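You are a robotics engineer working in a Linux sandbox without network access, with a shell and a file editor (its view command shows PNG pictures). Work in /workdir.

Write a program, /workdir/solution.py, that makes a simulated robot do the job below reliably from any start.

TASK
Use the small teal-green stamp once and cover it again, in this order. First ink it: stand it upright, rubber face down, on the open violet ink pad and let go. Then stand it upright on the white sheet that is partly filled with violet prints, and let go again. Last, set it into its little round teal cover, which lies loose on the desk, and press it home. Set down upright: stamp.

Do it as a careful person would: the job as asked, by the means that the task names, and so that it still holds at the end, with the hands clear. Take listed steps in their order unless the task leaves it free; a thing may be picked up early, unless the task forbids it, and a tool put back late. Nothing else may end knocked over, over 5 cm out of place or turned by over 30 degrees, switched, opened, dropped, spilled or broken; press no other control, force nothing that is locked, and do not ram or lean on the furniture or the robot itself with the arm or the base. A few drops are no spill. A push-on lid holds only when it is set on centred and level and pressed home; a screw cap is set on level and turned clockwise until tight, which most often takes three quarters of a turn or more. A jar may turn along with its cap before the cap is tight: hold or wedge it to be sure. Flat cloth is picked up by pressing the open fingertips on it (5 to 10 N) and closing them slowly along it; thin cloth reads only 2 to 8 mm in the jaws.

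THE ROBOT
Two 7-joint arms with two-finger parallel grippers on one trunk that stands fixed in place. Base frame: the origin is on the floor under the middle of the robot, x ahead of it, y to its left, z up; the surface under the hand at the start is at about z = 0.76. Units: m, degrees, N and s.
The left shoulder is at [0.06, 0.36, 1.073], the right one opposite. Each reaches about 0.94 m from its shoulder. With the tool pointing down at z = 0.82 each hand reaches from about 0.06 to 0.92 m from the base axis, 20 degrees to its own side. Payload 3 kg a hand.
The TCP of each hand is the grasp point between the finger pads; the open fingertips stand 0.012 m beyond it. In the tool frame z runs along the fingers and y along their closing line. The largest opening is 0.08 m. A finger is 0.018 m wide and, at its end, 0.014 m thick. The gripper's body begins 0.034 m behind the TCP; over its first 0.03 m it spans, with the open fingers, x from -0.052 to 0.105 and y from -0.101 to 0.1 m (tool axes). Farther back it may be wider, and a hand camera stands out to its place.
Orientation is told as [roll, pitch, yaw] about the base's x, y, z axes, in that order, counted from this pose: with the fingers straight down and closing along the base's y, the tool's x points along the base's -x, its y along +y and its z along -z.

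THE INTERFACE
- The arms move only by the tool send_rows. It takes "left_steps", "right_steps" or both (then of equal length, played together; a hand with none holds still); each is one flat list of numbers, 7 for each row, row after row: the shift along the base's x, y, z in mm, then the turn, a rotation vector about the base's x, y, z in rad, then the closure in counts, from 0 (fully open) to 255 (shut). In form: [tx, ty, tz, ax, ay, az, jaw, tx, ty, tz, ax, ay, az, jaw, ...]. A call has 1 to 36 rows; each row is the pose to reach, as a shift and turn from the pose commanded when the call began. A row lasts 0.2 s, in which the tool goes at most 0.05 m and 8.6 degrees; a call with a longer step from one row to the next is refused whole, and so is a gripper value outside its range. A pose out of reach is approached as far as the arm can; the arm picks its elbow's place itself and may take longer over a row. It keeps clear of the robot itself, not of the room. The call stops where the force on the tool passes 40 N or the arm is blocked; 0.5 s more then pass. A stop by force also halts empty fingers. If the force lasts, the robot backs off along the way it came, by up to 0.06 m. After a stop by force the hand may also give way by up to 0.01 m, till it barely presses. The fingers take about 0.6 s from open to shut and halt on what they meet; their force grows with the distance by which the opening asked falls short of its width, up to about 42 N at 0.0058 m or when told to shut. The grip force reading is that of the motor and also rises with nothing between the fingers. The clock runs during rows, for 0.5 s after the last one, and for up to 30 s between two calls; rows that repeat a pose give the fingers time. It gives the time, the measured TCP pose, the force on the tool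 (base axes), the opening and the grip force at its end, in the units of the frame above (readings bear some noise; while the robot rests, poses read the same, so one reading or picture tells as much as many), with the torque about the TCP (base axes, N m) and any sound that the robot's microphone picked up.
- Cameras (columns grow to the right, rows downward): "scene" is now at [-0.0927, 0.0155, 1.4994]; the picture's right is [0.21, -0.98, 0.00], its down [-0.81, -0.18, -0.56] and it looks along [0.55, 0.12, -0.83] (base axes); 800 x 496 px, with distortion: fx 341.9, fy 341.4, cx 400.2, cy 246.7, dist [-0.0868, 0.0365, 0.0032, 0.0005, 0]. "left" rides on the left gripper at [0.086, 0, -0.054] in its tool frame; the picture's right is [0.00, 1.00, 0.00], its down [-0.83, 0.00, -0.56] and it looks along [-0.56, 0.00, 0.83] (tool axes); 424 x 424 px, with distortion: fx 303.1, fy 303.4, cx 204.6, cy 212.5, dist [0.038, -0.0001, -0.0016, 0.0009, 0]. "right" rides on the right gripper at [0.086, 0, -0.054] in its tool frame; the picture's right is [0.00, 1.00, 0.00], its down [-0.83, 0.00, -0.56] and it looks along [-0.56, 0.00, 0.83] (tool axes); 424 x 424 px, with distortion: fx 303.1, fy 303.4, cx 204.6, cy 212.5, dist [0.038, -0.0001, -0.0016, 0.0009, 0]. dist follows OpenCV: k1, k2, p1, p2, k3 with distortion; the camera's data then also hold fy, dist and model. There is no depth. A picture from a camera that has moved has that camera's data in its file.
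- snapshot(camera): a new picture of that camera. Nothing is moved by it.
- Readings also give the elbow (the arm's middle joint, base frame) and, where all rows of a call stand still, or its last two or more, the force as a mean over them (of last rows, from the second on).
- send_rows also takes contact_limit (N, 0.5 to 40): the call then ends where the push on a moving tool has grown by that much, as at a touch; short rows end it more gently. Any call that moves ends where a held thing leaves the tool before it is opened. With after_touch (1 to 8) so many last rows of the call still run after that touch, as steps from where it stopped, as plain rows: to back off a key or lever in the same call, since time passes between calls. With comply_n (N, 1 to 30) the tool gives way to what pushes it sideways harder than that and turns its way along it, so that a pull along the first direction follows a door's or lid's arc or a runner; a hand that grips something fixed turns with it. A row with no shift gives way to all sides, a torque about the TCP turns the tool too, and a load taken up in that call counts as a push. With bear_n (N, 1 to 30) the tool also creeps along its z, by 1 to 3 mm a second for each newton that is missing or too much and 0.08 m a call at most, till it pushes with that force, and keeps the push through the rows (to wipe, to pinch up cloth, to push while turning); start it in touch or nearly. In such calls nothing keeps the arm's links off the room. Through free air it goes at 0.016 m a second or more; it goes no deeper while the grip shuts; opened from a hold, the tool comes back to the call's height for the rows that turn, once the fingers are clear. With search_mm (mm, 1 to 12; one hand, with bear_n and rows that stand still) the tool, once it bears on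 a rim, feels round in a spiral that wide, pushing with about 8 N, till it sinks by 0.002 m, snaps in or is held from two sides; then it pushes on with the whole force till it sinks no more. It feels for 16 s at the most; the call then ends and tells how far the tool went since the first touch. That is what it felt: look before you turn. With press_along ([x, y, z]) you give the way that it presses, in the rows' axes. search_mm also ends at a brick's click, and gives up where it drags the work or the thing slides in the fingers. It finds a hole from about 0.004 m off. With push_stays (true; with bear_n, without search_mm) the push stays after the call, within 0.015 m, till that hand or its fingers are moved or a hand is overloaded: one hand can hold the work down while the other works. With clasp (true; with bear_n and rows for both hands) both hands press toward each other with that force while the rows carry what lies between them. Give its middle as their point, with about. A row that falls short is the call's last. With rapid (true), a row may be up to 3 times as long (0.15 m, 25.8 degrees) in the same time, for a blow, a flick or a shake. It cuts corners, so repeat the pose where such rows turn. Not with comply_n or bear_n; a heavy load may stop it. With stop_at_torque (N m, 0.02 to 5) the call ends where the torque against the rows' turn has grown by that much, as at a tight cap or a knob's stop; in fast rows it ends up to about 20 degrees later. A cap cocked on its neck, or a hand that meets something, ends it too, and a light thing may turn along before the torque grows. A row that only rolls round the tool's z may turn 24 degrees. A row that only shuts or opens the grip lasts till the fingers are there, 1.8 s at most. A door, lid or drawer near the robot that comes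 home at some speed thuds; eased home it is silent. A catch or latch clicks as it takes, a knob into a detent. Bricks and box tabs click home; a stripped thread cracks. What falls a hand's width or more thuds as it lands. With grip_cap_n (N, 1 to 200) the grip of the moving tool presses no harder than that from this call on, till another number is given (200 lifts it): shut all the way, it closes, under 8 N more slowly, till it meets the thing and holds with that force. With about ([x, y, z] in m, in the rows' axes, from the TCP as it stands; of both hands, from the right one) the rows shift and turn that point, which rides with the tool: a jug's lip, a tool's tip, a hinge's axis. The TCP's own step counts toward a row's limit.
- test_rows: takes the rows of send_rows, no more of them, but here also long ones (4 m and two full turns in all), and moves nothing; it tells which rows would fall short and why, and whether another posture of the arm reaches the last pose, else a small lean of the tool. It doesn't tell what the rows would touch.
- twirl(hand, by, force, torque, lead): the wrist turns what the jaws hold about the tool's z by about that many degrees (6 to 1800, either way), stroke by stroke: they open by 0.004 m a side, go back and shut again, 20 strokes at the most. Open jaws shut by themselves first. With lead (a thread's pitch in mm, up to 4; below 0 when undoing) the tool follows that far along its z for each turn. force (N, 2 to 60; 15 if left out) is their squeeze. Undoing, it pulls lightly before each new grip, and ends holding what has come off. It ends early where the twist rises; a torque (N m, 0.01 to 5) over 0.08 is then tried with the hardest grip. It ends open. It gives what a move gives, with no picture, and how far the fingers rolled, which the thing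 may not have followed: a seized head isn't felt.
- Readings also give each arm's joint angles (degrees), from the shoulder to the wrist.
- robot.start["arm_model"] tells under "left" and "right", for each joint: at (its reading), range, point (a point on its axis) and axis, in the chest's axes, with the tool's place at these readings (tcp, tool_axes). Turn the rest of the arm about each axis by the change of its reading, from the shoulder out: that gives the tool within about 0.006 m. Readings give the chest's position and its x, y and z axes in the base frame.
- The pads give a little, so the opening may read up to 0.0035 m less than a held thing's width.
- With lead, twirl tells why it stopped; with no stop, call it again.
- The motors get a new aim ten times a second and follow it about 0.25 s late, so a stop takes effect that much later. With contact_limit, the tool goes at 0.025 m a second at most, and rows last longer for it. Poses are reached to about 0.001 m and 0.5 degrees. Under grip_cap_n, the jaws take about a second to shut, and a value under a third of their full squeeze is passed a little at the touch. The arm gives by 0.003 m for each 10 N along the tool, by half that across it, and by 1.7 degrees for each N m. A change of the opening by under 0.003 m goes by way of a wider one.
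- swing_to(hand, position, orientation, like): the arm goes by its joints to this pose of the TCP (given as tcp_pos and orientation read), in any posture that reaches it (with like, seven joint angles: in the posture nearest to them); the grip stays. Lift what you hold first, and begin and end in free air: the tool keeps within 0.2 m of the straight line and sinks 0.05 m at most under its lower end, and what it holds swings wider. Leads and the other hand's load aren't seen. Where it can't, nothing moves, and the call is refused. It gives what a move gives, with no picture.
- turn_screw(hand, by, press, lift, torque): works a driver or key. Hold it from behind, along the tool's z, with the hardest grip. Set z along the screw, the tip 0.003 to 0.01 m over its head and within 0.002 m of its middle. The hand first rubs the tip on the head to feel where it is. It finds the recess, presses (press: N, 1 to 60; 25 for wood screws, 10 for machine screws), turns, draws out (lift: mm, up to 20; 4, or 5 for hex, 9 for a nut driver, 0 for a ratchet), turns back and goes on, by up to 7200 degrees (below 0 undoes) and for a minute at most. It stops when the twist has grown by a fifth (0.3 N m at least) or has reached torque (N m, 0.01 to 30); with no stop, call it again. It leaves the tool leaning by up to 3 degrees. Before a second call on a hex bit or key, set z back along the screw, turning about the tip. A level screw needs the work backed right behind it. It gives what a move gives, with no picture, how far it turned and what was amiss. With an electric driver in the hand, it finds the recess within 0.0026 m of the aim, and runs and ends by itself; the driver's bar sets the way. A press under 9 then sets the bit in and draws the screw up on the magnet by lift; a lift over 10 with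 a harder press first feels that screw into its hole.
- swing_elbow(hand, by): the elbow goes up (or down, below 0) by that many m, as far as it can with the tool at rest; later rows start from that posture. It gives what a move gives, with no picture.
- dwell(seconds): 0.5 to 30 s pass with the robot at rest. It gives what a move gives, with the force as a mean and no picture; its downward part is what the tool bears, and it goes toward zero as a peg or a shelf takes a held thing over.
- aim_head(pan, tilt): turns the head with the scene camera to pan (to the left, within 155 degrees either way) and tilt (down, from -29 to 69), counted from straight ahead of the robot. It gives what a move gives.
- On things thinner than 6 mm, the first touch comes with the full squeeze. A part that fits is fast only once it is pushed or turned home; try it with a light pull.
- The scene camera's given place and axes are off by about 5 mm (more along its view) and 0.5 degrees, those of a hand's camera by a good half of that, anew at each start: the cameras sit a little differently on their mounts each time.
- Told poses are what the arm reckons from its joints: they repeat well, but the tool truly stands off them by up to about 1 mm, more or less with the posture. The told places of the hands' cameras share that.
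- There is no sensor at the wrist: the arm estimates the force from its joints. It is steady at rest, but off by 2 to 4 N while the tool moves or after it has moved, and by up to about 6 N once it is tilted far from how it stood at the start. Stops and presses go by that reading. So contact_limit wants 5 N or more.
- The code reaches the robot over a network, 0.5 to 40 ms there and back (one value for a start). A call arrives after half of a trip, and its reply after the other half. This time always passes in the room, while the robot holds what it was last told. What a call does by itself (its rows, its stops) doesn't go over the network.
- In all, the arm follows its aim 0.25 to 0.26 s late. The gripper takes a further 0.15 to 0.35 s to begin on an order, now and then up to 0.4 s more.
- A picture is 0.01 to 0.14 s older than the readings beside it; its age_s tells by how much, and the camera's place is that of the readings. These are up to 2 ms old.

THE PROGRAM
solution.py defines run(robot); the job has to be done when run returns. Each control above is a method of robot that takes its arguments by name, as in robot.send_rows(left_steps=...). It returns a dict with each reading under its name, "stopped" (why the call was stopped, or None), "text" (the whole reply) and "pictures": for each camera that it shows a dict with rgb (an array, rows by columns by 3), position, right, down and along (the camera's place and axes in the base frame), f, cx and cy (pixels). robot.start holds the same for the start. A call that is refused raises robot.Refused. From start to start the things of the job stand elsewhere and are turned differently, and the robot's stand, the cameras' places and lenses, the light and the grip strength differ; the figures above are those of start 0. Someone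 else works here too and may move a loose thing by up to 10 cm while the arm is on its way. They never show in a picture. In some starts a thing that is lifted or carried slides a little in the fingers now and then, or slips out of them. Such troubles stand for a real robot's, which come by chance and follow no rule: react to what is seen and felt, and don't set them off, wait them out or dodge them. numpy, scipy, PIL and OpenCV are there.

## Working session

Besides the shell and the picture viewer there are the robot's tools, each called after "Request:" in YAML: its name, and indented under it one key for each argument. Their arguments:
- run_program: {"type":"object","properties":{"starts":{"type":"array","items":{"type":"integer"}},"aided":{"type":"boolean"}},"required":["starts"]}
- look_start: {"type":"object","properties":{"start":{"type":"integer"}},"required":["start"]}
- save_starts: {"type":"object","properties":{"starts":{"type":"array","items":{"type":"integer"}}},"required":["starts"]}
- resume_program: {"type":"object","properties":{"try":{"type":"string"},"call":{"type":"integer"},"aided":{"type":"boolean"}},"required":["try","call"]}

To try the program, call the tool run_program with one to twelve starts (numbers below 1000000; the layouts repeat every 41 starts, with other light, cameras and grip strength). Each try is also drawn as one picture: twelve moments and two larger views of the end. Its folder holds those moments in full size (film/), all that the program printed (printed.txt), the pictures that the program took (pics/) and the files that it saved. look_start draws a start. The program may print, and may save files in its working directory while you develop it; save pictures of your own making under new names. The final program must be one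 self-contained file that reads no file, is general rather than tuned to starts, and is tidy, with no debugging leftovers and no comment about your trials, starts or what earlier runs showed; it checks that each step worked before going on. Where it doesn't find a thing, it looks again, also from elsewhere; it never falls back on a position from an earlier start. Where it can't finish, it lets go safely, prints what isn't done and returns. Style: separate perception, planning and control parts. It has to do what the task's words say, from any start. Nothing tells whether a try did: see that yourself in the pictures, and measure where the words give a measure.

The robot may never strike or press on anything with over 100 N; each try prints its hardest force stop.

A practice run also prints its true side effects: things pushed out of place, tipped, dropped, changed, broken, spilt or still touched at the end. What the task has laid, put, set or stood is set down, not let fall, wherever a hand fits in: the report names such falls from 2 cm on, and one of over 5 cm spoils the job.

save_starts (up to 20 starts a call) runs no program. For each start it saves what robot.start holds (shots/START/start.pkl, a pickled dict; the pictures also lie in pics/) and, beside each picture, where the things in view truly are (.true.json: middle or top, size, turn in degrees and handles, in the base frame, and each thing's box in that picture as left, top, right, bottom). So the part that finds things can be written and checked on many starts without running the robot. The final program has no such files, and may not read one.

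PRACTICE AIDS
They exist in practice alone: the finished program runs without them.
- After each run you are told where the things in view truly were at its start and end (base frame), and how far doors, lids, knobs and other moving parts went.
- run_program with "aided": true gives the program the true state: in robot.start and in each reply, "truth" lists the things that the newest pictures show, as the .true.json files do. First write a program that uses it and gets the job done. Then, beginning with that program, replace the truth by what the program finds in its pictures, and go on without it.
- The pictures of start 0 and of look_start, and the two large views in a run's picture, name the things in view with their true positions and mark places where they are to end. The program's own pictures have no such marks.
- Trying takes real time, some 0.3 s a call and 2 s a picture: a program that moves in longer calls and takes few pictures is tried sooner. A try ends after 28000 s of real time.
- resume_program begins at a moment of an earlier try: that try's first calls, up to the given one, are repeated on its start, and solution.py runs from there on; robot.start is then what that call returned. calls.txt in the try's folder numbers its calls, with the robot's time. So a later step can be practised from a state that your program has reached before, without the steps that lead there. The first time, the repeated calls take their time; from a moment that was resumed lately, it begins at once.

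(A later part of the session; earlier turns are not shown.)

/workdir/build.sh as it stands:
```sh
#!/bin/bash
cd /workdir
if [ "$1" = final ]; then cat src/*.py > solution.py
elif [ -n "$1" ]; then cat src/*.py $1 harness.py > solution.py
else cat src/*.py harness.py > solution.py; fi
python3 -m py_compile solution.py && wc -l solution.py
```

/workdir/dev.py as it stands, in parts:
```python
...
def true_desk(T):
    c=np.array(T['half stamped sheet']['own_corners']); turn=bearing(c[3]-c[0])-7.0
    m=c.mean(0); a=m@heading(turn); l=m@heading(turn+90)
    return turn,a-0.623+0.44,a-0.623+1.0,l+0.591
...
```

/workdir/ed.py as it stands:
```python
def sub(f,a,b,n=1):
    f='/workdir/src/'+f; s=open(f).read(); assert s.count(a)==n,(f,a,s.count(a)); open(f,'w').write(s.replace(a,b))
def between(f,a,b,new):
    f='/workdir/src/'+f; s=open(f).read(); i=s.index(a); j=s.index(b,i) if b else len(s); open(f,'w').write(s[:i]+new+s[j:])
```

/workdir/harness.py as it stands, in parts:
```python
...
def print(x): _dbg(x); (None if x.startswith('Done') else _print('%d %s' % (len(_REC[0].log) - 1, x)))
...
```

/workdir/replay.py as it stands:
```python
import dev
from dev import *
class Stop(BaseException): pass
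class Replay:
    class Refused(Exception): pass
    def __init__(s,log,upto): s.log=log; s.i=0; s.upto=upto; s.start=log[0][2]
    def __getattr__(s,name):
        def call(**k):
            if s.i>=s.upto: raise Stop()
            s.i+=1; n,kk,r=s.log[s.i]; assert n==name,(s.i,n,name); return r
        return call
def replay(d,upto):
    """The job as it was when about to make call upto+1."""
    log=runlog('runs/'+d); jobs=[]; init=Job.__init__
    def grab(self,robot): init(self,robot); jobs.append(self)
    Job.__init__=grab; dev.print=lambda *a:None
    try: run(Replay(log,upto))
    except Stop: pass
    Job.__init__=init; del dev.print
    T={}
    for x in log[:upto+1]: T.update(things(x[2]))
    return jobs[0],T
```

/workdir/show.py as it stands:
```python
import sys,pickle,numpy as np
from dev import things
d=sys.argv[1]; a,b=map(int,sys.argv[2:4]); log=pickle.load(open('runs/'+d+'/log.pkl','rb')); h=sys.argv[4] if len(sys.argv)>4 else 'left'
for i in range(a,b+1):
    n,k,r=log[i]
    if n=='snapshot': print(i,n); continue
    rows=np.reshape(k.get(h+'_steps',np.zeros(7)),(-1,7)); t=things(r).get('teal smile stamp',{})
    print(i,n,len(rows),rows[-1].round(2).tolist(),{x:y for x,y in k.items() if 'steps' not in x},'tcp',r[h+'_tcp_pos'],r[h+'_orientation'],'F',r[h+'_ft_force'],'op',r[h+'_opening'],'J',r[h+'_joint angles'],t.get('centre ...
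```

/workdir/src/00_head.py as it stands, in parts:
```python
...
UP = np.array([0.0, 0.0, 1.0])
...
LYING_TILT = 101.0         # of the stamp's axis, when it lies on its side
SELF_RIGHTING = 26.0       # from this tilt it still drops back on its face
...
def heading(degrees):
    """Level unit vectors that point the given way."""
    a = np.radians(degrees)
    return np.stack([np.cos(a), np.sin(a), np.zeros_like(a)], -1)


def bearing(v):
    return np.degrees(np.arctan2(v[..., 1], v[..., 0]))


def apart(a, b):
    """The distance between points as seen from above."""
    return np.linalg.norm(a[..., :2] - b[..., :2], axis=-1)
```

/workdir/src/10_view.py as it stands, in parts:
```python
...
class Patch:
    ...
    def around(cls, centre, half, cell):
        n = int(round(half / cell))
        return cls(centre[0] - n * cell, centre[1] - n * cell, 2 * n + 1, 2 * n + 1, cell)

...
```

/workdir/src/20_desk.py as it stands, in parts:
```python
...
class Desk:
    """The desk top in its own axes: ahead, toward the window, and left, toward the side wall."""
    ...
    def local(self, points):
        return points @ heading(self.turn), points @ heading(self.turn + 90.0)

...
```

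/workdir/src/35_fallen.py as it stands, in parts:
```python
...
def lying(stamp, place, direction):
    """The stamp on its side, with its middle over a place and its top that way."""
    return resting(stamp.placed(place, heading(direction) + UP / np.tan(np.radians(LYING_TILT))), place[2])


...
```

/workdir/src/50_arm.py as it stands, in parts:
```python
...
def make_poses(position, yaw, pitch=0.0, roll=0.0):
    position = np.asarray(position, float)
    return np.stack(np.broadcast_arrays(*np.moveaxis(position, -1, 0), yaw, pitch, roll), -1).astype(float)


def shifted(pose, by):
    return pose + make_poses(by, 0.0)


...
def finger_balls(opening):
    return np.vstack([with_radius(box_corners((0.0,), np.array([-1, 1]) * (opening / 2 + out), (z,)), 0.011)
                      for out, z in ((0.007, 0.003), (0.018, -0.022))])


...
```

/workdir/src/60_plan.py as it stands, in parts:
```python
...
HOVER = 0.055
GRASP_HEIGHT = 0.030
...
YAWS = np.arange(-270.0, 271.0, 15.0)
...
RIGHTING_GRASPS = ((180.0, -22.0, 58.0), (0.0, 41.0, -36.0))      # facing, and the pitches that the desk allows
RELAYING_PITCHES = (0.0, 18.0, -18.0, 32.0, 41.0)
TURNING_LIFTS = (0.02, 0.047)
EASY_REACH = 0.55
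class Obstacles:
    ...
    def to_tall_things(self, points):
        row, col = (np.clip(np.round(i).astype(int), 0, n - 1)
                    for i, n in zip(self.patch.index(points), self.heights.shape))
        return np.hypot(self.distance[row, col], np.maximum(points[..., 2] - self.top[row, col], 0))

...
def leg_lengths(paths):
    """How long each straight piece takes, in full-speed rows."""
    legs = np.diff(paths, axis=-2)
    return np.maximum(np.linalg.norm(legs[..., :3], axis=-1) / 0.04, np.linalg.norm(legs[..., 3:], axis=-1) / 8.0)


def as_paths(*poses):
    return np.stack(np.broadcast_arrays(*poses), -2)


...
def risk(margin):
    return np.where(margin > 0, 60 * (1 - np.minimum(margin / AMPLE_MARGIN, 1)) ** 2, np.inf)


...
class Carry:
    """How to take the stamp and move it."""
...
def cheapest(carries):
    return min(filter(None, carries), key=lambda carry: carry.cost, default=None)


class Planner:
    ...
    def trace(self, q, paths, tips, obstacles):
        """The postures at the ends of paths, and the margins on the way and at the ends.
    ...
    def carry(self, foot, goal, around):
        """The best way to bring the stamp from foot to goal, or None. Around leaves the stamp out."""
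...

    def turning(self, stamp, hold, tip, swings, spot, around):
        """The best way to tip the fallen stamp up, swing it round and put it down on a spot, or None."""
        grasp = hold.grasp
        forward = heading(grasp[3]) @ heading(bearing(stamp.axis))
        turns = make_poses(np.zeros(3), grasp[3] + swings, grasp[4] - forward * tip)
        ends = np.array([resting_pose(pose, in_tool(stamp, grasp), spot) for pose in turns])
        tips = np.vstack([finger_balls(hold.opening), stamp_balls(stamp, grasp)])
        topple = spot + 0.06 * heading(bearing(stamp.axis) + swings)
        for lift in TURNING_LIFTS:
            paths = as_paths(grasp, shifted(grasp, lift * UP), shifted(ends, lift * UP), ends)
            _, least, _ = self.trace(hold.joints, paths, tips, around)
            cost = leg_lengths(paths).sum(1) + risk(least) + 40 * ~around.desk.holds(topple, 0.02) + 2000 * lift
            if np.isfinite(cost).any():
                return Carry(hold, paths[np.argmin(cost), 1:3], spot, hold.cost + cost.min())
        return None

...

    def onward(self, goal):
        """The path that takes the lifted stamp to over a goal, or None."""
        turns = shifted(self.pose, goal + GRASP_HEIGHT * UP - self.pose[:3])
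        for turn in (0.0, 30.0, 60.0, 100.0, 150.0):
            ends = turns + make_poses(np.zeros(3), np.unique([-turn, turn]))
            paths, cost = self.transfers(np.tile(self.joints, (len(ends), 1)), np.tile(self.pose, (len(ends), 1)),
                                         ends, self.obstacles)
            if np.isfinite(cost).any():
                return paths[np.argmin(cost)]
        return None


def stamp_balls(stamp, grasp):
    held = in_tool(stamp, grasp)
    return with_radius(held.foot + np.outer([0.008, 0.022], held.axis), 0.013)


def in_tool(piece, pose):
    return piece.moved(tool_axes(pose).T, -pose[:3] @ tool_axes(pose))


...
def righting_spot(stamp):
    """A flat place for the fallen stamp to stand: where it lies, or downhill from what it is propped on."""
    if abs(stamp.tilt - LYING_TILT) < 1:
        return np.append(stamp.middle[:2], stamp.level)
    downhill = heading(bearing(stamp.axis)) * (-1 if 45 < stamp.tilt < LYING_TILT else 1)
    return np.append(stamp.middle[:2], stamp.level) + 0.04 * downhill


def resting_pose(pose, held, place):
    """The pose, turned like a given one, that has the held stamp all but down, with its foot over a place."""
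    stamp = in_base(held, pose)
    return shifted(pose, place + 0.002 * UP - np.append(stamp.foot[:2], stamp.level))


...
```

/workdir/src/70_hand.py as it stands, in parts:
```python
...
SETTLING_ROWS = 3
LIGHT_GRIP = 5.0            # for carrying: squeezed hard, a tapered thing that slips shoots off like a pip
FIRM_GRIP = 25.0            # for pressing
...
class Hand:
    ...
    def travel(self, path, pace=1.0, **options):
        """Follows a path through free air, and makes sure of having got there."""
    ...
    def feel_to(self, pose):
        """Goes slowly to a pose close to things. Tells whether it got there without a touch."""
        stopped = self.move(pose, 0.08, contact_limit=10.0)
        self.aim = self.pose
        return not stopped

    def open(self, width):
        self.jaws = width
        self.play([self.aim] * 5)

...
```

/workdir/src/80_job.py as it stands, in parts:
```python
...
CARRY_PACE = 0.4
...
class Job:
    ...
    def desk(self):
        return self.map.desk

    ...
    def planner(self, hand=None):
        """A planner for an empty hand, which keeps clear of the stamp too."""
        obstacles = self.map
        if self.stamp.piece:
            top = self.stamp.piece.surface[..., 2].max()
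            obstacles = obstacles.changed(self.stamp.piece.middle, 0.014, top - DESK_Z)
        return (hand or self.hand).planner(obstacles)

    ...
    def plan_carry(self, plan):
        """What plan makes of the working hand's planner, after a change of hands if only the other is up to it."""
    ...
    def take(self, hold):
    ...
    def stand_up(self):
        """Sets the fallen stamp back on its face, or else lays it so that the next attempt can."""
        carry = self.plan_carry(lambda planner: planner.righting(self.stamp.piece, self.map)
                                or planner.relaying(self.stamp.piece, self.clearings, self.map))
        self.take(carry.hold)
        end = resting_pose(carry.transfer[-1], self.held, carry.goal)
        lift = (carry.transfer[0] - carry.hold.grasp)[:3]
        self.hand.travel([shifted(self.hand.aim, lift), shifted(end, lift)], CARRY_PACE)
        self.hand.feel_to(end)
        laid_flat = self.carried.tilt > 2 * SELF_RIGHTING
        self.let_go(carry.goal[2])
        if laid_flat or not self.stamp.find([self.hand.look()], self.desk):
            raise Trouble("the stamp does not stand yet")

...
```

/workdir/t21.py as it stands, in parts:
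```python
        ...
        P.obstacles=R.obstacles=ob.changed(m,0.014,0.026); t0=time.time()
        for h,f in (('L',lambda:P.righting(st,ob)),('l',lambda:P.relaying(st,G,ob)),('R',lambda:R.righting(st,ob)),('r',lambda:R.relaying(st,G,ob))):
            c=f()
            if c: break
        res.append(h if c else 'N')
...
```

```bash
cd /workdir && python - <<'E'
from ed import *
between('60_plan.py','    def turning(self, stamp, hold, tip, swings, spot, around):','    def onward(self, goal):','''    def turning(self, stamp, hold, tip, swings, spots, around):
        """The best way to tip the fallen stamp up, swing it round and put it down on one of some spots, or None."""
        grasp, held = hold.grasp, in_tool(stamp, hold.grasp)
        forward = heading(grasp[3]) @ heading(bearing(stamp.axis))
        turns = make_poses(np.zeros(3), grasp[3] + swings, grasp[4] - forward * tip)
        turns = np.array([resting_pose(pose, held, np.zeros(3)) for pose in turns])
        turn, spot, late = (a.ravel() for a in np.indices((len(turns), len(spots), 2)))
        ends = shifted(turns[turn], spots[spot])
        middles = np.where(late[:, None], ends * [1, 1, 1, 1, 0, 0] + grasp * [0, 0, 0, 0, 1, 1], (grasp + ends) / 2)
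        tips = np.vstack([finger_balls(hold.opening), stamp_balls(stamp, grasp)])
        topples = spots[spot] + 0.06 * heading(bearing(stamp.axis) + swings[turn])
        drawbacks = 40 * ~around.desk.holds(topples, 0.02) + 100 * apart(spots[spot], stamp.middle)
        for lift in TURNING_LIFTS:
            lifted = shifted(as_paths(grasp, middles, ends), lift * UP)
            paths = as_paths(grasp, *lifted.swapaxes(0, 1), ends)
            _, least, _ = self.trace(hold.joints, paths, tips, around)
            cost = leg_lengths(paths).sum(1) + risk(least) + drawbacks + 2000 * lift
            if np.isfinite(cost).any():
                best = np.argmin(cost)
                return Carry(hold, lifted[best], spots[spot[best]], hold.cost + cost[best])
        return None

    def righting(self, stamp, spots, around):
        """The best way to turn the fallen stamp up so far that it settles on its face, or None."""
        ways, swings = [], np.arange(-180.0, 181.0, 15.0)
        for facing, pitch, utmost in RIGHTING_GRASPS:
            tip = min(stamp.tilt, abs(utmost - pitch))
            if stamp.tilt - tip < SELF_RIGHTING:
                ways += [self.turning(stamp, hold, tip, swings, spots, around)
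                         for hold in self.holds(stamp, facing, [pitch], around)]
        return cheapest(ways)

    def relaying(self, stamp, spots, around):
        """A way to lay the fallen stamp flat with its top toward the shoulder, where it can be righted; or None."""
        tip = stamp.tilt - LYING_TILT
        holds = [hold for facing in range(0, 360, 30 if abs(tip) < 25 else 180)
                 for hold in self.holds(stamp, facing, RELAYING_PITCHES, around)]
        holds.sort(key=lambda hold: hold.cost + abs(hold.grasp[4]) + 1000 * hold.opening)
        for spot in spots:
            inward = bearing(self.arm.shoulder - spot)
            laid = lying(stamp, spot, inward)
            alike = apart(laid.middle, stamp.middle) < 0.02 and laid.axis @ stamp.axis > 0.96
            if holds and not alike and self.righting(laid, spot[None], around):
                swings = inward - bearing(stamp.axis) + np.array([-360.0, 0.0, 360.0])
                places = np.array([[*laid.foot[:2], spot[2]]])
                best = cheapest(self.turning(stamp, hold, tip, swings, places, around) for hold in holds[:8])
                if best:
                    return best
        return None

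    def rescue(self, stamp, clearings, around):
        """The best next move for the fallen stamp, where it lies or on a clearing near by; or None."""
        room = np.minimum(around.desk.room(clearings) / 2, around.to_tall_things(clearings))
        drawbacks = (apart(clearings, stamp.middle) + 3 * np.abs(apart(clearings, self.arm.shoulder) - EASY_REACH)
                     - 5 * np.minimum(room, 0.12))
        spots = np.vstack([righting_spot(stamp), clearings[np.argsort(drawbacks)[:18:3]]])
        return self.righting(stamp, spots, around) or self.relaying(stamp, spots, around)

''')
between('80_job.py','        carry = self.plan_carry(lambda planner: planner.righting(','        self.hand.feel_to(end)','''        carry = self.plan_carry(lambda planner: planner.rescue(self.stamp.piece, self.clearings, self.map))
        self.take(carry.hold)
        end = resting_pose(carry.transfer[-1], self.held, carry.goal)
        self.hand.travel(carry.transfer + self.hand.aim - carry.hold.grasp, CARRY_PACE)
''')
s=open('t21.py').read()
s=s.replace("for h,f in (('L',lambda:P.righting(st,ob)),('l',lambda:P.relaying(st,G,ob)),('R',lambda:R.righting(st,ob)),('r',lambda:R.relaying(st,G,ob))):\n            c=f()\n            if c: break","for h,f in (('L',lambda:P.rescue(st,G,ob)),('R',lambda:R.rescue(st,G,ob))):\n            c=f()\n            if c: break\n        if c and abs(c.transfer[-1,4]-c.transfer[0,4])<1: h=h.lower()\n        if c and h in 'LR': cs.append((c.cost,apart(c.goal,m),time.time()-t0))")
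s=s.replace("res=[]","res=[]; cs=[]")+"\nprint('{cost, dist, time}',np.percentile(cs,[10,50,90,100],axis=0).T)\n"
open('t21.py','w').write(s)
E
grep -n "def stand_up" -A12 src/80_job.py; (python t21.py 1 $(seq 0 20) > o1.txt 2>&1 & python t21.py 2 $(seq 21 40) > o2.txt 2>&1; wait); cat o1.txt o2.txt | grep -A2 "NONE\|{\|Error" | cut -c1-200
```

```text
171:    def stand_up(self):
172-        """Sets the fallen stamp back on its face, or else lays it so that the next attempt can."""
173-        carry = self.plan_carry(lambda planner: planner.rescue(self.stamp.piece, self.clearings, self.map))
174-        self.take(carry.hold)
175-        end = resting_pose(carry.transfer[-1], self.held, carry.goal)
176-        self.hand.travel(carry.transfer + self.hand.aim - carry.hold.grasp, CARRY_PACE)
177-        self.hand.feel_to(end)
178-        laid_flat = self.carried.tilt > 2 * SELF_RIGHTING
179-        self.let_go(carry.goal[2])
180-        if laid_flat or not self.stamp.find([self.hand.look()], self.desk):
181-            raise Trouble("the stamp does not stand yet")
182-
183-    # Setting down -----------------------------------------------------------
4  | l0 c67 d0.02 2s | NONE(0.89 w0.41 t0.11) | l0 c68 d0.02 2s | l0 c49 d0.02 2s
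5  | l0 c64 d0.02 2s
6  | l18 c70 d0.02 2s | l0 c67 d0.02 2s
--
{'L': 81, 'l': 38, 'R': 2, 'r': 1, 'N': 1}
{cost, dist, time} [[142.598 162.196 181.426 248.022]
 [  0.      0.      0.111   0.429]
 [  0.272   0.403   0.566   6.557]]
--
{'L': 89, 'l': 29, 'R': 0, 'r': 1, 'N': 0}
{cost, dist, time} [[142.525 151.075 178.038 195.976]
 [  0.      0.      0.002   0.154]
 [  0.295   0.408   0.526   0.604]]
```

```bash
cd /workdir && sed -i 's/^LIGHT_GRIP = 5.0 /LIGHT_GRIP = 10.0/' src/70_hand.py && grep -n "^LIGHT_GRIP" src/70_hand.py && ./build.sh && cat outs.py | head -20
```

```text
6:LIGHT_GRIP = 10.0           # for carrying: squeezed hard, a tapered thing that slips shoots off like a pip
1983 solution.py
import sys,pickle,numpy as np,glob,os
from dev import *
for d in sorted(sum([glob.glob('runs/'+a+'*') for a in sys.argv[1:]],[])):
    if not os.path.exists(d+'/log.pkl'): continue
    log=pickle.load(open(d+'/log.pkl','rb'))
    if len(log[0])<3: continue
    for i,(n,k,r) in enumerate(log):
        if 'left the tool' in (r.get('stopped') or ''):
            h='left' if 'left_steps' in k else 'right'
            tcp=np.array(r[h+'_tcp_pos'])
            ts=[things(x[2]).get(ST) for x in log[i:i+8]]; ts=[t for t in ts if t]
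            if not ts: print(d,i,'no truth'); continue
            caps=[x[1].get('grip_cap_n') for x in log[:i] if x[1].get('grip_cap_n')]
            rows=np.reshape(k[h+'_steps'],(-1,7))
            print(d[5:],i,r['stopped'][11:17],'cap',caps[-1],'z %.0f'%(1000*(tcp[2]-DESK_Z-0.03)),'pitch %.0f'%r[h+'_orientation'][1],'off',(1000*(np.array(ts[0]['centre'])-tcp)[:2]).round(),'final',(1000*(np.array(ts[-1]['centre'])-tcp)[:2]).round(),'z %.0f'%(1000*(ts[-1]['centre'][2]-DESK_Z)),'tilt',ts[-1].get('tilt'))
```

Request:
run_program:
  starts: [24,22,38,41,67,60,10,6,52,47,2,68]
  aided: true

```text
start 24: the program ran to its end; ended at 145 s after 77 calls; force stops 0; side effects: none; picture: runs/034_start24/film.png
truly, at the start (base frame, m): teal smile stamp middle [0.752, 0.138, 0.78], turned -133.0 degrees; violet ink pad middle [0.577, 0.149, 0.766], turned -32.0 degrees; half stamped sheet middle [0.673, -0.191, 0.76], its own corners [[0.513, -0.105, 0.76], [0.539, -0.314, 0.76], [0.834, -0.277, 0.76], [0.808, -0.069, 0.761]], 100% lying open; cover of the teal stamp middle [0.773, 0.069, 0.763], turned 170.0 degrees; pink wink stamp middle [0.688, -0.065, 0.782], turned -50.0 degrees; cream heart stamp middle [0.721, -0.059, 0.782], turned -100.0 degrees; cover of the pink stamp middle [0.688, -0.065, 0.763], turned -50.0 degrees; cover of the cream stamp middle [0.721, -0.059, 0.763], turned -100.0 degrees; lid of the violet ink pad middle [0.75, 0.2, 0.766], turned -90.0 degrees
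truly, at the end (base frame, m): teal smile stamp middle [0.774, 0.069, 0.782], turned -129.0 degrees; violet ink pad middle [0.577, 0.149, 0.766], turned -32.0 degrees; half stamped sheet middle [0.674, -0.191, 0.76], its own corners [[0.514, -0.106, 0.76], [0.539, -0.314, 0.76], [0.834, -0.277, 0.76], [0.808, -0.069, 0.761]], 100% lying open; cover of the teal stamp middle [0.774, 0.069, 0.763], turned 170.0 degrees; lid of the red ink pad middle [0.59, -0.73, 0.77], turned -86.0 degrees; red ink pad middle [0.59, -0.728, 0.766], turned -86.0 degrees
77 calls, pictures 24, cpu 15

start 22: the program ran to its end; ended at 193 s after 103 calls; force stops 0; side effects: none; picture: runs/034_start22/film.png
truly, at the start (base frame, m): teal smile stamp middle [0.58, 0.115, 0.78], turned 78.0 degrees; violet ink pad middle [0.489, 0.245, 0.766], turned 47.0 degrees; half stamped sheet middle [0.623, -0.141, 0.76], its own corners [[0.463, -0.055, 0.76], [0.489, -0.264, 0.76], [0.784, -0.227, 0.76], [0.758, -0.019, 0.761]], 100% lying open; cover of the teal stamp middle [0.704, 0.045, 0.763], turned 150.0 degrees; lid of the violet ink pad middle [0.7, 0.25, 0.766], turned -90.0 degrees; pink wink stamp middle [0.638, -0.015, 0.782], turned -50.0 degrees; cream heart stamp middle [0.671, -0.009, 0.782], turned -100.0 degrees; cover of the pink stamp middle [0.638, -0.015, 0.763], turned -50.0 degrees; cover of the cream stamp middle [0.671, -0.009, 0.763], turned -100.0 degrees
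truly, at the end (base frame, m): teal smile stamp middle [0.704, 0.046, 0.782], turned 53.0 degrees; violet ink pad middle [0.49, 0.245, 0.766], turned 47.0 degrees; half stamped sheet middle [0.62, -0.131, 0.76], its own corners [[0.468, -0.032, 0.76], [0.475, -0.242, 0.76], [0.772, -0.231, 0.76], [0.765, -0.021, 0.761]], 100% lying open; cover of the teal stamp middle [0.704, 0.045, 0.763], turned 150.0 degrees; lid of the red ink pad middle [0.54, -0.68, 0.77], turned -86.0 degrees; red ink pad middle [0.54, -0.678, 0.766], turned -86.0 degrees; lid of the violet ink pad middle [0.7, 0.25, 0.766], turned -90.0 degrees
23 Trying to ink the stamp: the stamp is not where it was.
54 Trying to stamp the sheet: the left arm was stopped in row 11 (left hand): the held thing left the tool; the commanded pose is now the measured one.
103 calls, pictures 33, cpu 17

start 38: the program ran to its end; ended at 247 s after 128 calls; force stops 0; side effects: none; picture: runs/034_start38/film.png
truly, at the start (base frame, m): teal smile stamp middle [0.588, 0.221, 0.78], turned 78.0 degrees; violet ink pad middle [0.567, 0.091, 0.766], turned 152.0 degrees; half stamped sheet middle [0.673, -0.091, 0.76], its own corners [[0.513, -0.005, 0.76], [0.539, -0.214, 0.76], [0.834, -0.177, 0.76], [0.808, 0.031, 0.761]], 100% lying open; cover of the teal stamp middle [0.713, 0.136, 0.763], turned -97.0 degrees; pink wink stamp middle [0.688, 0.035, 0.782], turned -50.0 degrees; lid of the violet ink pad middle [0.75, 0.3, 0.766], turned -90.0 degrees; cream heart stamp middle [0.721, 0.041, 0.782], turned -100.0 degrees; lid of the red ink pad middle [0.59, -0.63, 0.77], turned -86.0 degrees; red ink pad middle [0.59, -0.628, 0.766], turned -86.0 degrees
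truly, at the end (base frame, m): teal smile stamp middle [0.713, 0.135, 0.782], turned 59.0 degrees; violet ink pad middle [0.569, 0.086, 0.766], turned 153.0 degrees; half stamped sheet middle [0.671, -0.09, 0.76], its own corners [[0.513, -0.001, 0.76], [0.534, -0.21, 0.76], [0.829, -0.18, 0.76], [0.808, 0.029, 0.761]], 100% lying open; cover of the teal stamp middle [0.713, 0.135, 0.763], turned -97.0 degrees; lid of the red ink pad middle [0.59, -0.63, 0.77], turned -86.0 degrees; red ink pad middle [0.59, -0.628, 0.766], turned -86.0 degrees; lid of the green ink pad middle [0.585, -0.75, 0.77], turned -93.0 degrees
46 Trying to stamp the sheet: the left arm was stopped in row 7 (left hand): the held thing left the tool; the commanded pose is now the measured one.
65 Trying to stamp the sheet: the left arm was stopped in row 9 (left hand): the held thing left the tool; the commanded pose is now the measured one.
128 calls, pictures 39, cpu 18

start 41: the program ran to its end; ended at 176 s after 97 calls; force stops 0; side effects: none; picture: runs/034_start41/film.png
truly, at the start (base frame, m): teal smile stamp middle [0.795, 0.075, 0.78], turned -137.0 degrees; violet ink pad middle [0.493, 0.129, 0.766], turned -41.0 degrees; half stamped sheet middle [0.623, -0.191, 0.76], its own corners [[0.463, -0.105, 0.76], [0.489, -0.314, 0.76], [0.784, -0.277, 0.76], [0.758, -0.069, 0.761]], 100% lying open; cover of the teal stamp middle [0.561, 0.018, 0.763], turned 39.0 degrees; lid of the violet ink pad middle [0.7, 0.2, 0.766], turned -90.0 degrees; pink wink stamp middle [0.638, -0.065, 0.782], turned -50.0 degrees; cream heart stamp middle [0.671, -0.059, 0.782], turned -100.0 degrees; cover of the pink stamp middle [0.638, -0.065, 0.763], turned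 -50.0 degrees; cover of the cream stamp middle [0.671, -0.059, 0.763], turned -100.0 degrees
truly, at the end (base frame, m): teal smile stamp middle [0.561, 0.018, 0.782], turned -153.0 degrees; violet ink pad middle [0.494, 0.129, 0.766], turned -41.0 degrees; half stamped sheet middle [0.634, -0.198, 0.76], its own corners [[0.47, -0.12, 0.76], [0.506, -0.327, 0.76], [0.799, -0.276, 0.76], [0.762, -0.069, 0.761]], 100% lying open; cover of the teal stamp middle [0.561, 0.018, 0.763], turned 39.0 degrees; lid of the red ink pad middle [0.54, -0.73, 0.77], turned -86.0 degrees; red ink pad middle [0.54, -0.728, 0.766], turned -86.0 degrees; lid of the violet ink pad middle [0.7, 0.2, 0.766], turned -90.0 degrees
65 Trying to cover the stamp: the left arm was stopped in row 11 (left hand): the held thing left the tool; the commanded pose is now the measured one.
97 calls, pictures 30, cpu 16

start 67: the program ran to its end; ended at 168 s after 88 calls; force stops 0; side effects: none; picture: runs/034_start67/film.png
truly, at the start (base frame, m): teal smile stamp middle [0.624, 0.191, 0.78], turned 104.0 degrees; violet ink pad middle [0.582, 0.056, 0.766], turned 157.0 degrees; half stamped sheet middle [0.673, -0.141, 0.76], its own corners [[0.513, -0.055, 0.76], [0.539, -0.264, 0.76], [0.834, -0.227, 0.76], [0.808, -0.019, 0.761]], 100% lying open; cover of the teal stamp middle [0.89, -0.133, 0.763], turned 140.0 degrees; lid of the violet ink pad middle [0.75, 0.25, 0.766], turned -90.0 degrees; pink wink stamp middle [0.688, -0.015, 0.782], turned -50.0 degrees; cover of the pink stamp middle [0.688, -0.015, 0.763], turned -50.0 degrees; cream heart stamp middle [0.721, -0.009, 0.782], turned -100.0 degrees; cover of the cream stamp middle [0.721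, -0.009, 0.763], turned -100.0 degrees
truly, at the end (base frame, m): teal smile stamp middle [0.889, -0.133, 0.782], turned 94.0 degrees; violet ink pad middle [0.583, 0.056, 0.766], turned 158.0 degrees; half stamped sheet middle [0.681, -0.144, 0.76], its own corners [[0.518, -0.064, 0.76], [0.55, -0.271, 0.76], [0.844, -0.225, 0.76], [0.811, -0.018, 0.761]], 100% lying open; cover of the teal stamp middle [0.889, -0.133, 0.763], turned 140.0 degrees
88 calls, pictures 28, cpu 19

start 60: the program ran to its end; ended at 147 s after 77 calls; force stops 0; side effects: none; picture: runs/034_start60/film.png
truly, at the start (base frame, m): teal smile stamp middle [0.729, 0.234, 0.78], turned 178.0 degrees; violet ink pad middle [0.604, 0.3, 0.766], turned -24.0 degrees; half stamped sheet middle [0.673, -0.091, 0.76], its own corners [[0.513, -0.005, 0.76], [0.539, -0.214, 0.76], [0.834, -0.177, 0.76], [0.808, 0.031, 0.761]], 100% lying open; cover of the teal stamp middle [0.887, 0.224, 0.763], turned 39.0 degrees; lid of the violet ink pad middle [0.75, 0.3, 0.766], turned -90.0 degrees; pink wink stamp middle [0.688, 0.035, 0.782], turned -50.0 degrees; cream heart stamp middle [0.721, 0.041, 0.782], turned -100.0 degrees; cover of the pink stamp middle [0.688, 0.035, 0.763], turned -50.0 degrees; cover of the cream stamp middle [0.721, 0.041, 0.763], turned -100.0 degrees
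truly, at the end (base frame, m): teal smile stamp middle [0.888, 0.224, 0.782], turned 178.0 degrees; violet ink pad middle [0.604, 0.3, 0.766], turned -24.0 degrees; half stamped sheet middle [0.672, -0.088, 0.76], its own corners [[0.515, 0.003, 0.76], [0.534, -0.206, 0.76], [0.83, -0.178, 0.76], [0.81, 0.031, 0.761]], 100% lying open; cover of the teal stamp middle [0.888, 0.224, 0.763], turned 39.0 degrees; lid of the red ink pad middle [0.59, -0.63, 0.77], turned -86.0 degrees; red ink pad middle [0.59, -0.628, 0.766], turned -86.0 degrees; lid of the green ink pad middle [0.585, -0.75, 0.77], turned -93.0 degrees; green ink pad middle [0.585, -0.748, 0.766], turned -93.0 degrees
77 calls, pictures 24, cpu 14

start 10: the program ran to its end; ended at 149 s after 81 calls; force stops 0; side effects: none; picture: runs/034_start10/film.png
truly, at the start (base frame, m): teal smile stamp middle [0.788, 0.086, 0.78], turned 163.0 degrees; violet ink pad middle [0.694, 0.049, 0.766], turned 99.0 degrees; half stamped sheet middle [0.623, -0.191, 0.76], its own corners [[0.463, -0.105, 0.76], [0.489, -0.314, 0.76], [0.784, -0.277, 0.76], [0.758, -0.069, 0.761]], 100% lying open; cover of the teal stamp middle [0.862, 0.072, 0.763], turned 97.0 degrees; pink wink stamp middle [0.638, -0.065, 0.782], turned -50.0 degrees; lid of the violet ink pad middle [0.7, 0.2, 0.766], turned -90.0 degrees; cover of the pink stamp middle [0.638, -0.065, 0.763], turned -50.0 degrees; cream heart stamp middle [0.671, -0.059, 0.782], turned -100.0 degrees; cover of the cream stamp middle [0.671, -0.059, 0.763], turned -100.0 degrees
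truly, at the end (base frame, m): teal smile stamp middle [0.861, 0.071, 0.782], turned 79.0 degrees; violet ink pad middle [0.695, 0.049, 0.766], turned 99.0 degrees; half stamped sheet middle [0.623, -0.191, 0.76], its own corners [[0.463, -0.106, 0.76], [0.489, -0.314, 0.76], [0.784, -0.277, 0.76], [0.758, -0.069, 0.761]], 100% lying open; cover of the teal stamp middle [0.861, 0.071, 0.763], turned 97.0 degrees; lid of the red ink pad middle [0.54, -0.73, 0.77], turned -86.0 degrees; red ink pad middle [0.54, -0.728, 0.766], turned -86.0 degrees; lid of the violet ink pad middle [0.7, 0.2, 0.766], turned -90.0 degrees
49 Trying to stamp the sheet: the stamp was stopped before it was lined up.
81 calls, pictures 25, cpu 18

start 6: the program ran to its end; ended at 140 s after 77 calls; force stops 0; side effects: none; picture: runs/034_start6/film.png
truly, at the start (base frame, m): teal smile stamp middle [0.611, 0.116, 0.78], turned -67.0 degrees; violet ink pad middle [0.527, 0.05, 0.766], turned -29.0 degrees; half stamped sheet middle [0.623, -0.141, 0.76], its own corners [[0.463, -0.055, 0.76], [0.489, -0.264, 0.76], [0.784, -0.227, 0.76], [0.758, -0.019, 0.761]], 100% lying open; cover of the teal stamp middle [0.584, 0.265, 0.763], turned 173.0 degrees; lid of the violet ink pad middle [0.7, 0.25, 0.766], turned -90.0 degrees; pink wink stamp middle [0.638, -0.015, 0.782], turned -50.0 degrees; cream heart stamp middle [0.671, -0.009, 0.782], turned -100.0 degrees; cover of the pink stamp middle [0.638, -0.015, 0.763], turned -50.0 degrees; cover of the cream stamp middle [0.671, -0.009, 0.763], turned -100.0 degrees
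truly, at the end (base frame, m): teal smile stamp middle [0.584, 0.265, 0.782], turned -66.0 degrees; violet ink pad middle [0.527, 0.05, 0.766], turned -29.0 degrees; half stamped sheet middle [0.617, -0.137, 0.76], its own corners [[0.461, -0.045, 0.76], [0.478, -0.254, 0.76], [0.774, -0.229, 0.76], [0.757, -0.02, 0.761]], 100% lying open; cover of the teal stamp middle [0.584, 0.265, 0.763], turned 173.0 degrees; lid of the red ink pad middle [0.54, -0.68, 0.77], turned -86.0 degrees; red ink pad middle [0.54, -0.678, 0.766], turned -86.0 degrees; lid of the violet ink pad middle [0.7, 0.25, 0.766], turned -90.0 degrees
77 calls, pictures 24, cpu 14

start 52: the program ran to its end; ended at 250 s after 134 calls; force stops 0; side effects: none; picture: runs/034_start52/film.png
truly, at the start (base frame, m): teal smile stamp middle [0.612, 0.335, 0.78], turned 21.0 degrees; violet ink pad middle [0.574, 0.009, 0.766], turned 118.0 degrees; half stamped sheet middle [0.673, -0.191, 0.76], its own corners [[0.513, -0.105, 0.76], [0.539, -0.314, 0.76], [0.834, -0.277, 0.76], [0.808, -0.069, 0.761]], 100% lying open; cover of the teal stamp middle [0.825, 0.033, 0.763], turned 26.0 degrees; pink wink stamp middle [0.688, -0.065, 0.782], turned -50.0 degrees; cover of the pink stamp middle [0.688, -0.065, 0.763], turned -50.0 degrees; cream heart stamp middle [0.721, -0.059, 0.782], turned -100.0 degrees; lid of the violet ink pad middle [0.75, 0.2, 0.766], turned -90.0 degrees
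truly, at the end (base frame, m): teal smile stamp middle [0.826, 0.033, 0.782], turned -26.0 degrees; violet ink pad middle [0.574, 0.008, 0.766], turned 118.0 degrees; half stamped sheet middle [0.672, -0.187, 0.76], its own corners [[0.514, -0.097, 0.76], [0.534, -0.306, 0.76], [0.83, -0.277, 0.76], [0.81, -0.069, 0.761]], 100% lying open; cover of the teal stamp middle [0.826, 0.033, 0.763], turned 26.0 degrees; lid of the red ink pad middle [0.59, -0.73, 0.77], turned -86.0 degrees; red ink pad middle [0.59, -0.728, 0.766], turned -86.0 degrees
29 Trying to ink the stamp: the left arm was stopped in row 20 (left hand): the held thing left the tool; the commanded pose is now the measured one.
48 Trying to ink the stamp: the left arm was stopped in row 7 (left hand): the held thing left the tool; the commanded pose is now the measured one.
67 Trying to ink the stamp: the left arm was stopped in row 8 (left hand): the held thing left the tool; the commanded pose is now the measured one.
134 calls, pictures 42, cpu 21

start 47: the program ran to its end; ended at 213 s after 117 calls; force stops 0; side effects: none; picture: runs/034_start47/film.png
truly, at the start (base frame, m): teal smile stamp middle [0.611, 0.116, 0.78], turned -67.0 degrees; violet ink pad middle [0.527, 0.05, 0.766], turned -29.0 degrees; half stamped sheet middle [0.623, -0.141, 0.76], its own corners [[0.463, -0.055, 0.76], [0.489, -0.264, 0.76], [0.784, -0.227, 0.76], [0.758, -0.019, 0.761]], 100% lying open; cover of the teal stamp middle [0.584, 0.265, 0.763], turned 173.0 degrees; lid of the violet ink pad middle [0.7, 0.25, 0.766], turned -90.0 degrees; pink wink stamp middle [0.638, -0.015, 0.782], turned -50.0 degrees; cream heart stamp middle [0.671, -0.009, 0.782], turned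 -100.0 degrees; cover of the pink stamp middle [0.638, -0.015, 0.763], turned -50.0 degrees; cover of the cream stamp middle [0.671, -0.009, 0.763], turned -100.0 degrees
truly, at the end (base frame, m): teal smile stamp middle [0.583, 0.265, 0.782], turned -23.0 degrees; violet ink pad middle [0.527, 0.05, 0.766], turned -29.0 degrees; half stamped sheet middle [0.622, -0.14, 0.76], its own corners [[0.463, -0.052, 0.76], [0.487, -0.261, 0.76], [0.782, -0.228, 0.76], [0.758, -0.019, 0.761]], 100% lying open; cover of the teal stamp middle [0.583, 0.265, 0.763], turned 173.0 degrees; lid of the red ink pad middle [0.54, -0.68, 0.77], turned -86.0 degrees; red ink pad middle [0.54, -0.678, 0.766], turned -86.0 degrees; lid of the violet ink pad middle [0.7, 0.25, 0.766], turned -90.0 degrees
46 Trying to stamp the sheet: the left arm was stopped in row 11 (left hand): the held thing left the tool; the commanded pose is now the measured one.
82 Trying to cover the stamp: the left arm was stopped in row 12 (left hand): the held thing left the tool; the commanded pose is now the measured one.
117 calls, pictures 37, cpu 17

start 2: the program ran to its end; ended at 166 s after 87 calls; force stops 0; side effects: none; picture: runs/034_start2/film.png
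truly, at the start (base frame, m): teal smile stamp middle [0.522, 0.295, 0.78], turned 97.0 degrees; violet ink pad middle [0.486, 0.12, 0.766], turned 89.0 degrees; half stamped sheet middle [0.623, -0.091, 0.76], its own corners [[0.463, -0.005, 0.76], [0.489, -0.214, 0.76], [0.784, -0.177, 0.76], [0.758, 0.031, 0.761]], 100% lying open; cover of the teal stamp middle [0.819, 0.358, 0.763], turned 111.0 degrees; pink wink stamp middle [0.638, 0.035, 0.782], turned -50.0 degrees; lid of the violet ink pad middle [0.7, 0.3, 0.766], turned -90.0 degrees; cover of the pink stamp middle [0.638, 0.035, 0.763], turned -50.0 degrees; cream heart stamp middle [0.671, 0.041, 0.782], turned -100.0 degrees
truly, at the end (base frame, m): teal smile stamp middle [0.82, 0.358, 0.782], turned 142.0 degrees; violet ink pad middle [0.486, 0.119, 0.766], turned 89.0 degrees; half stamped sheet middle [0.623, -0.091, 0.76], its own corners [[0.463, -0.004, 0.76], [0.488, -0.213, 0.76], [0.783, -0.178, 0.76], [0.758, 0.031, 0.761]], 100% lying open; cover of the teal stamp middle [0.82, 0.358, 0.763], turned 111.0 degrees; lid of the red ink pad middle [0.54, -0.63, 0.77], turned -86.0 degrees; red ink pad middle [0.54, -0.628, 0.766], turned -86.0 degrees; lid of the green ink pad middle [0.535, -0.75, 0.77], turned -93.0 degrees; pink wink stamp middle [0.638, 0.035, 0.782], turned -50.0 degrees; green ink pad middle [0.535, -0.748, 0.766], turned -93.0 degrees; lid of the violet ink pad middle [0.7, 0.3, 0.766], turned -90.0 degrees; cream heart stamp middle [0.671, 0.041, 0.782], turned -100.0 degrees
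23 Trying to ink the stamp: the stamp is not where it was.
87 calls, pictures 27, cpu 17

start 68: the program ran to its end; ended at 66 s after 40 calls; force stops 0; side effects: none; picture: runs/034_start68/film.png
truly, at the start (base frame, m): teal smile stamp middle [0.58, 0.412, 0.78], turned -75.0 degrees; violet ink pad middle [0.538, 0.164, 0.766], turned -106.0 degrees; half stamped sheet middle [0.673, -0.091, 0.76], its own corners [[0.513, -0.005, 0.76], [0.539, -0.214, 0.76], [0.834, -0.177, 0.76], [0.808, 0.031, 0.761]], 100% lying open; cover of the teal stamp middle [0.683, 0.221, 0.763], turned -26.0 degrees; pink wink stamp middle [0.688, 0.035, 0.782], turned -50.0 degrees; cover of the pink stamp middle [0.688, 0.035, 0.763], turned -50.0 degrees; cream heart stamp middle [0.721, 0.041, 0.782], turned -100.0 degrees; cover of the cream stamp middle [0.721, 0.041, 0.763], turned -100.0 degrees; lid of the violet ink pad middle [0.75, 0.3, 0.766], turned -90.0 degrees
truly, at the end (base frame, m): teal smile stamp middle [0.61, 0.454, 0.78], turned -75.0 degrees; violet ink pad middle [0.538, 0.164, 0.766], turned -106.0 degrees; half stamped sheet middle [0.673, -0.091, 0.76], its own corners [[0.513, -0.005, 0.76], [0.539, -0.214, 0.76], [0.834, -0.177, 0.76], [0.808, 0.031, 0.761]], 100% lying open; cover of the teal stamp middle [0.683, 0.221, 0.763], turned -26.0 degrees; lid of the red ink pad middle [0.59, -0.63, 0.77], turned -86.0 degrees; red ink pad middle [0.59, -0.628, 0.766], turned -86.0 degrees; lid of the green ink pad middle [0.585, -0.75, 0.77], turned -93.0 degrees; green ink pad middle [0.585, -0.748, 0.766], turned -93.0 degrees
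23 Trying to ink the stamp: the stamp is not where it was.
28 Trying to ink the stamp: neither arm has a way to move the stamp.
33 Trying to ink the stamp: neither arm has a way to move the stamp.
38 Trying to ink the stamp: neither arm has a way to move the stamp.
38 Gave up: too many attempts failed. Not done: ink the stamp, stamp the sheet, cover the stamp.
40 calls, pictures 16, cpu 14
```

```bash
cd /workdir && python outs.py 034; grep -n "^LIGHT_GRIP" src/70_hand.py; cat > t42.py <<'E'
from replay import *
job,T=replay('034_start68',28)
st=job.stamp.piece; P=job.planner(); d=job.desk; true=Desk(*true_desk(T))
print(st.foot,'wall',d.wall-d.local(st.foot)[1],'true',true.wall-true.local(st.foot)[1],'ahead',d.local(st.foot)[0]-d.near,'tall',job.map.to_tall_things(st.foot))
for pitch in (0,18,-18,-25,32,44,55):
    grasps=make_poses(st.foot+GRASP_HEIGHT*UP,YAWS,pitch); hov=shifted(grasps,HOVER*UP); W=P.ways(hov)
    L=np.array([P.trace(P.joints,w,P.fingers,P.obstacles)[1] for w in W]).max(0); k=np.argsort(-L)[:4]
    print(pitch,[(int(YAWS[i]),round(1000*L[i])) for i in k])
E
python t42.py; sed -n '/ 4[5-9] /,/ 5[2] /p' runs/034_start10/debug.txt | cut -c1-170 | head; python show.py 034_start10 46 50 | cut -c1-230
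```

```text
034_start22 54 row 11 cap 10.0 z 27 pitch 0 off [11. 77.] final [11. 77.] z 20 tilt 1
034_start38 46 row 7  cap 10.0 z 28 pitch -0 off [-27.  31.] final [-27.  31.] z 32 tilt 0
034_start38 65 row 9  cap 10.0 z 28 pitch 0 off [ 36. -23.] final [ 35. -49.] z 11 tilt 101
034_start41 65 row 11 cap 10.0 z 29 pitch -0 off [ -2. -47.] final [ -2. -47.] z 20 tilt 0
034_start47 46 row 11 cap 10.0 z 28 pitch -0 off [-16.  47.] final [-16.  47.] z 20 tilt 0
034_start47 82 row 12 cap 10.0 z 28 pitch -0 off [ -6. -71.] final [ -6. -71.] z 20 tilt 0
034_start52 29 row 20 cap 10.0 z 28 pitch -25 off [ 5. 34.] final [ 5. 34.] z 20 tilt 0
034_start52 48 row 7  cap 10.0 z 29 pitch 0 off [18. 34.] final [18. 34.] z 20 tilt 0
034_start52 67 row 8  cap 10.0 z 28 pitch 0 off [25. 47.] final [25. 47.] z 20 tilt 0
6:LIGHT_GRIP = 10.0           # for carrying: squeezed hard, a tapered thing that slips shoots off like a pip
[0.607 0.448 0.763] wall 0.04750224858766461 true 0.0513012968393845 ahead 0.10738058610444035 tall 0.4071559897631374
0 [(90, -17), (75, -23), (105, -23), (120, -40)]
18 [(-135, -44), (-45, -44), (-60, -46), (-120, -46)]
-18 [(90, -2), (75, -5), (105, -5), (60, -25)]
-25 [(90, 5), (75, 2), (105, 1), (60, -21)]
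32 [(-60, -27), (-120, -27), (-105, -31), (-75, -31)]
44 [(-60, -8), (-120, -8), (-105, -11), (-75, -11)]
55 [(-75, 10), (-105, 10), (-90, 9), (-120, -1)]
   48 look_holding foot [ 0.9  0.4 29.3] axis [-1.3 -0.3] sup 0.91 open 19.1 z 28.7 tilt 1.4 err [-0.2  0.4 -0.7] true tilt 0
   48 find sheet True [ 545. -200.  760.]
   [49 send_rows] stopped in row 8 (left hand): the force on the tool changed by as much as was asked; the c
Trying to stamp the sheet: the stamp was stopped before it was lined up.
   52 look_holding foot [-0.3  0.6 45.5] axis [-0.2 -0.8] sup 0.92 open 14.5 z 11.8 tilt 0.5 err [-0.2  0.2  0.5] true tilt 1
46 send_rows 20 [-137.53, -135.68, 16.5, -0.01, -0.0, -0.34, 255.0] {} tcp [0.5569, -0.0844, 0.8181] [0.1, 0.0, 55.7] F [0.4, 1.2, 1.2] op 0.0191 J [47.2, 40.1, -6.0, 99.4, 5.9, 40.9, 93.9] [0.556, -0.085, 0.809] 0 
47 send_rows 11 [-7.13, -111.28, 0.0, 0.0, 0.0, -0.18, 255.0] {} tcp [0.5493, -0.1955, 0.818] [0.0, 0.1, 45.1] F [-0.6, -1.5, 0.9] op 0.0191 J [50.9, 52.4, -3.1, 76.2, 3.3, 51.4, 92.0] [0.549, -0.196, 0.809] 0 
48 snapshot
49 send_rows 12 [-3.4, -4.1, -23.69, 0.0, 0.0, 0.0, 255.0] {'contact_limit': 10.0} tcp [0.5478, -0.1983, 0.8065] [-0.4, 0.1, 45.2] F [1.3, -0.3, 0.4] op 0.0145 J [51.1, 53.7, -3.1, 75.9, 3.3, 50.1, 92.3] [0.549, -0.198, 0.78] 1 st
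50 send_rows 4 [0.0, 0.0, 0.0, 0.0, 0.0, 0.0, 255.0] {'grip_cap_n': 10.0} tcp [0.5478, -0.1982, 0.8065] [-0.4, 0.1, 45.2] F [1.2, -0.5, 0.6] op 0.0145 J [51.1, 53.7, -3.1, 75.9, 3.3, 50.1, 92.3] [0.549, -0.198, 0.78] 1 
```

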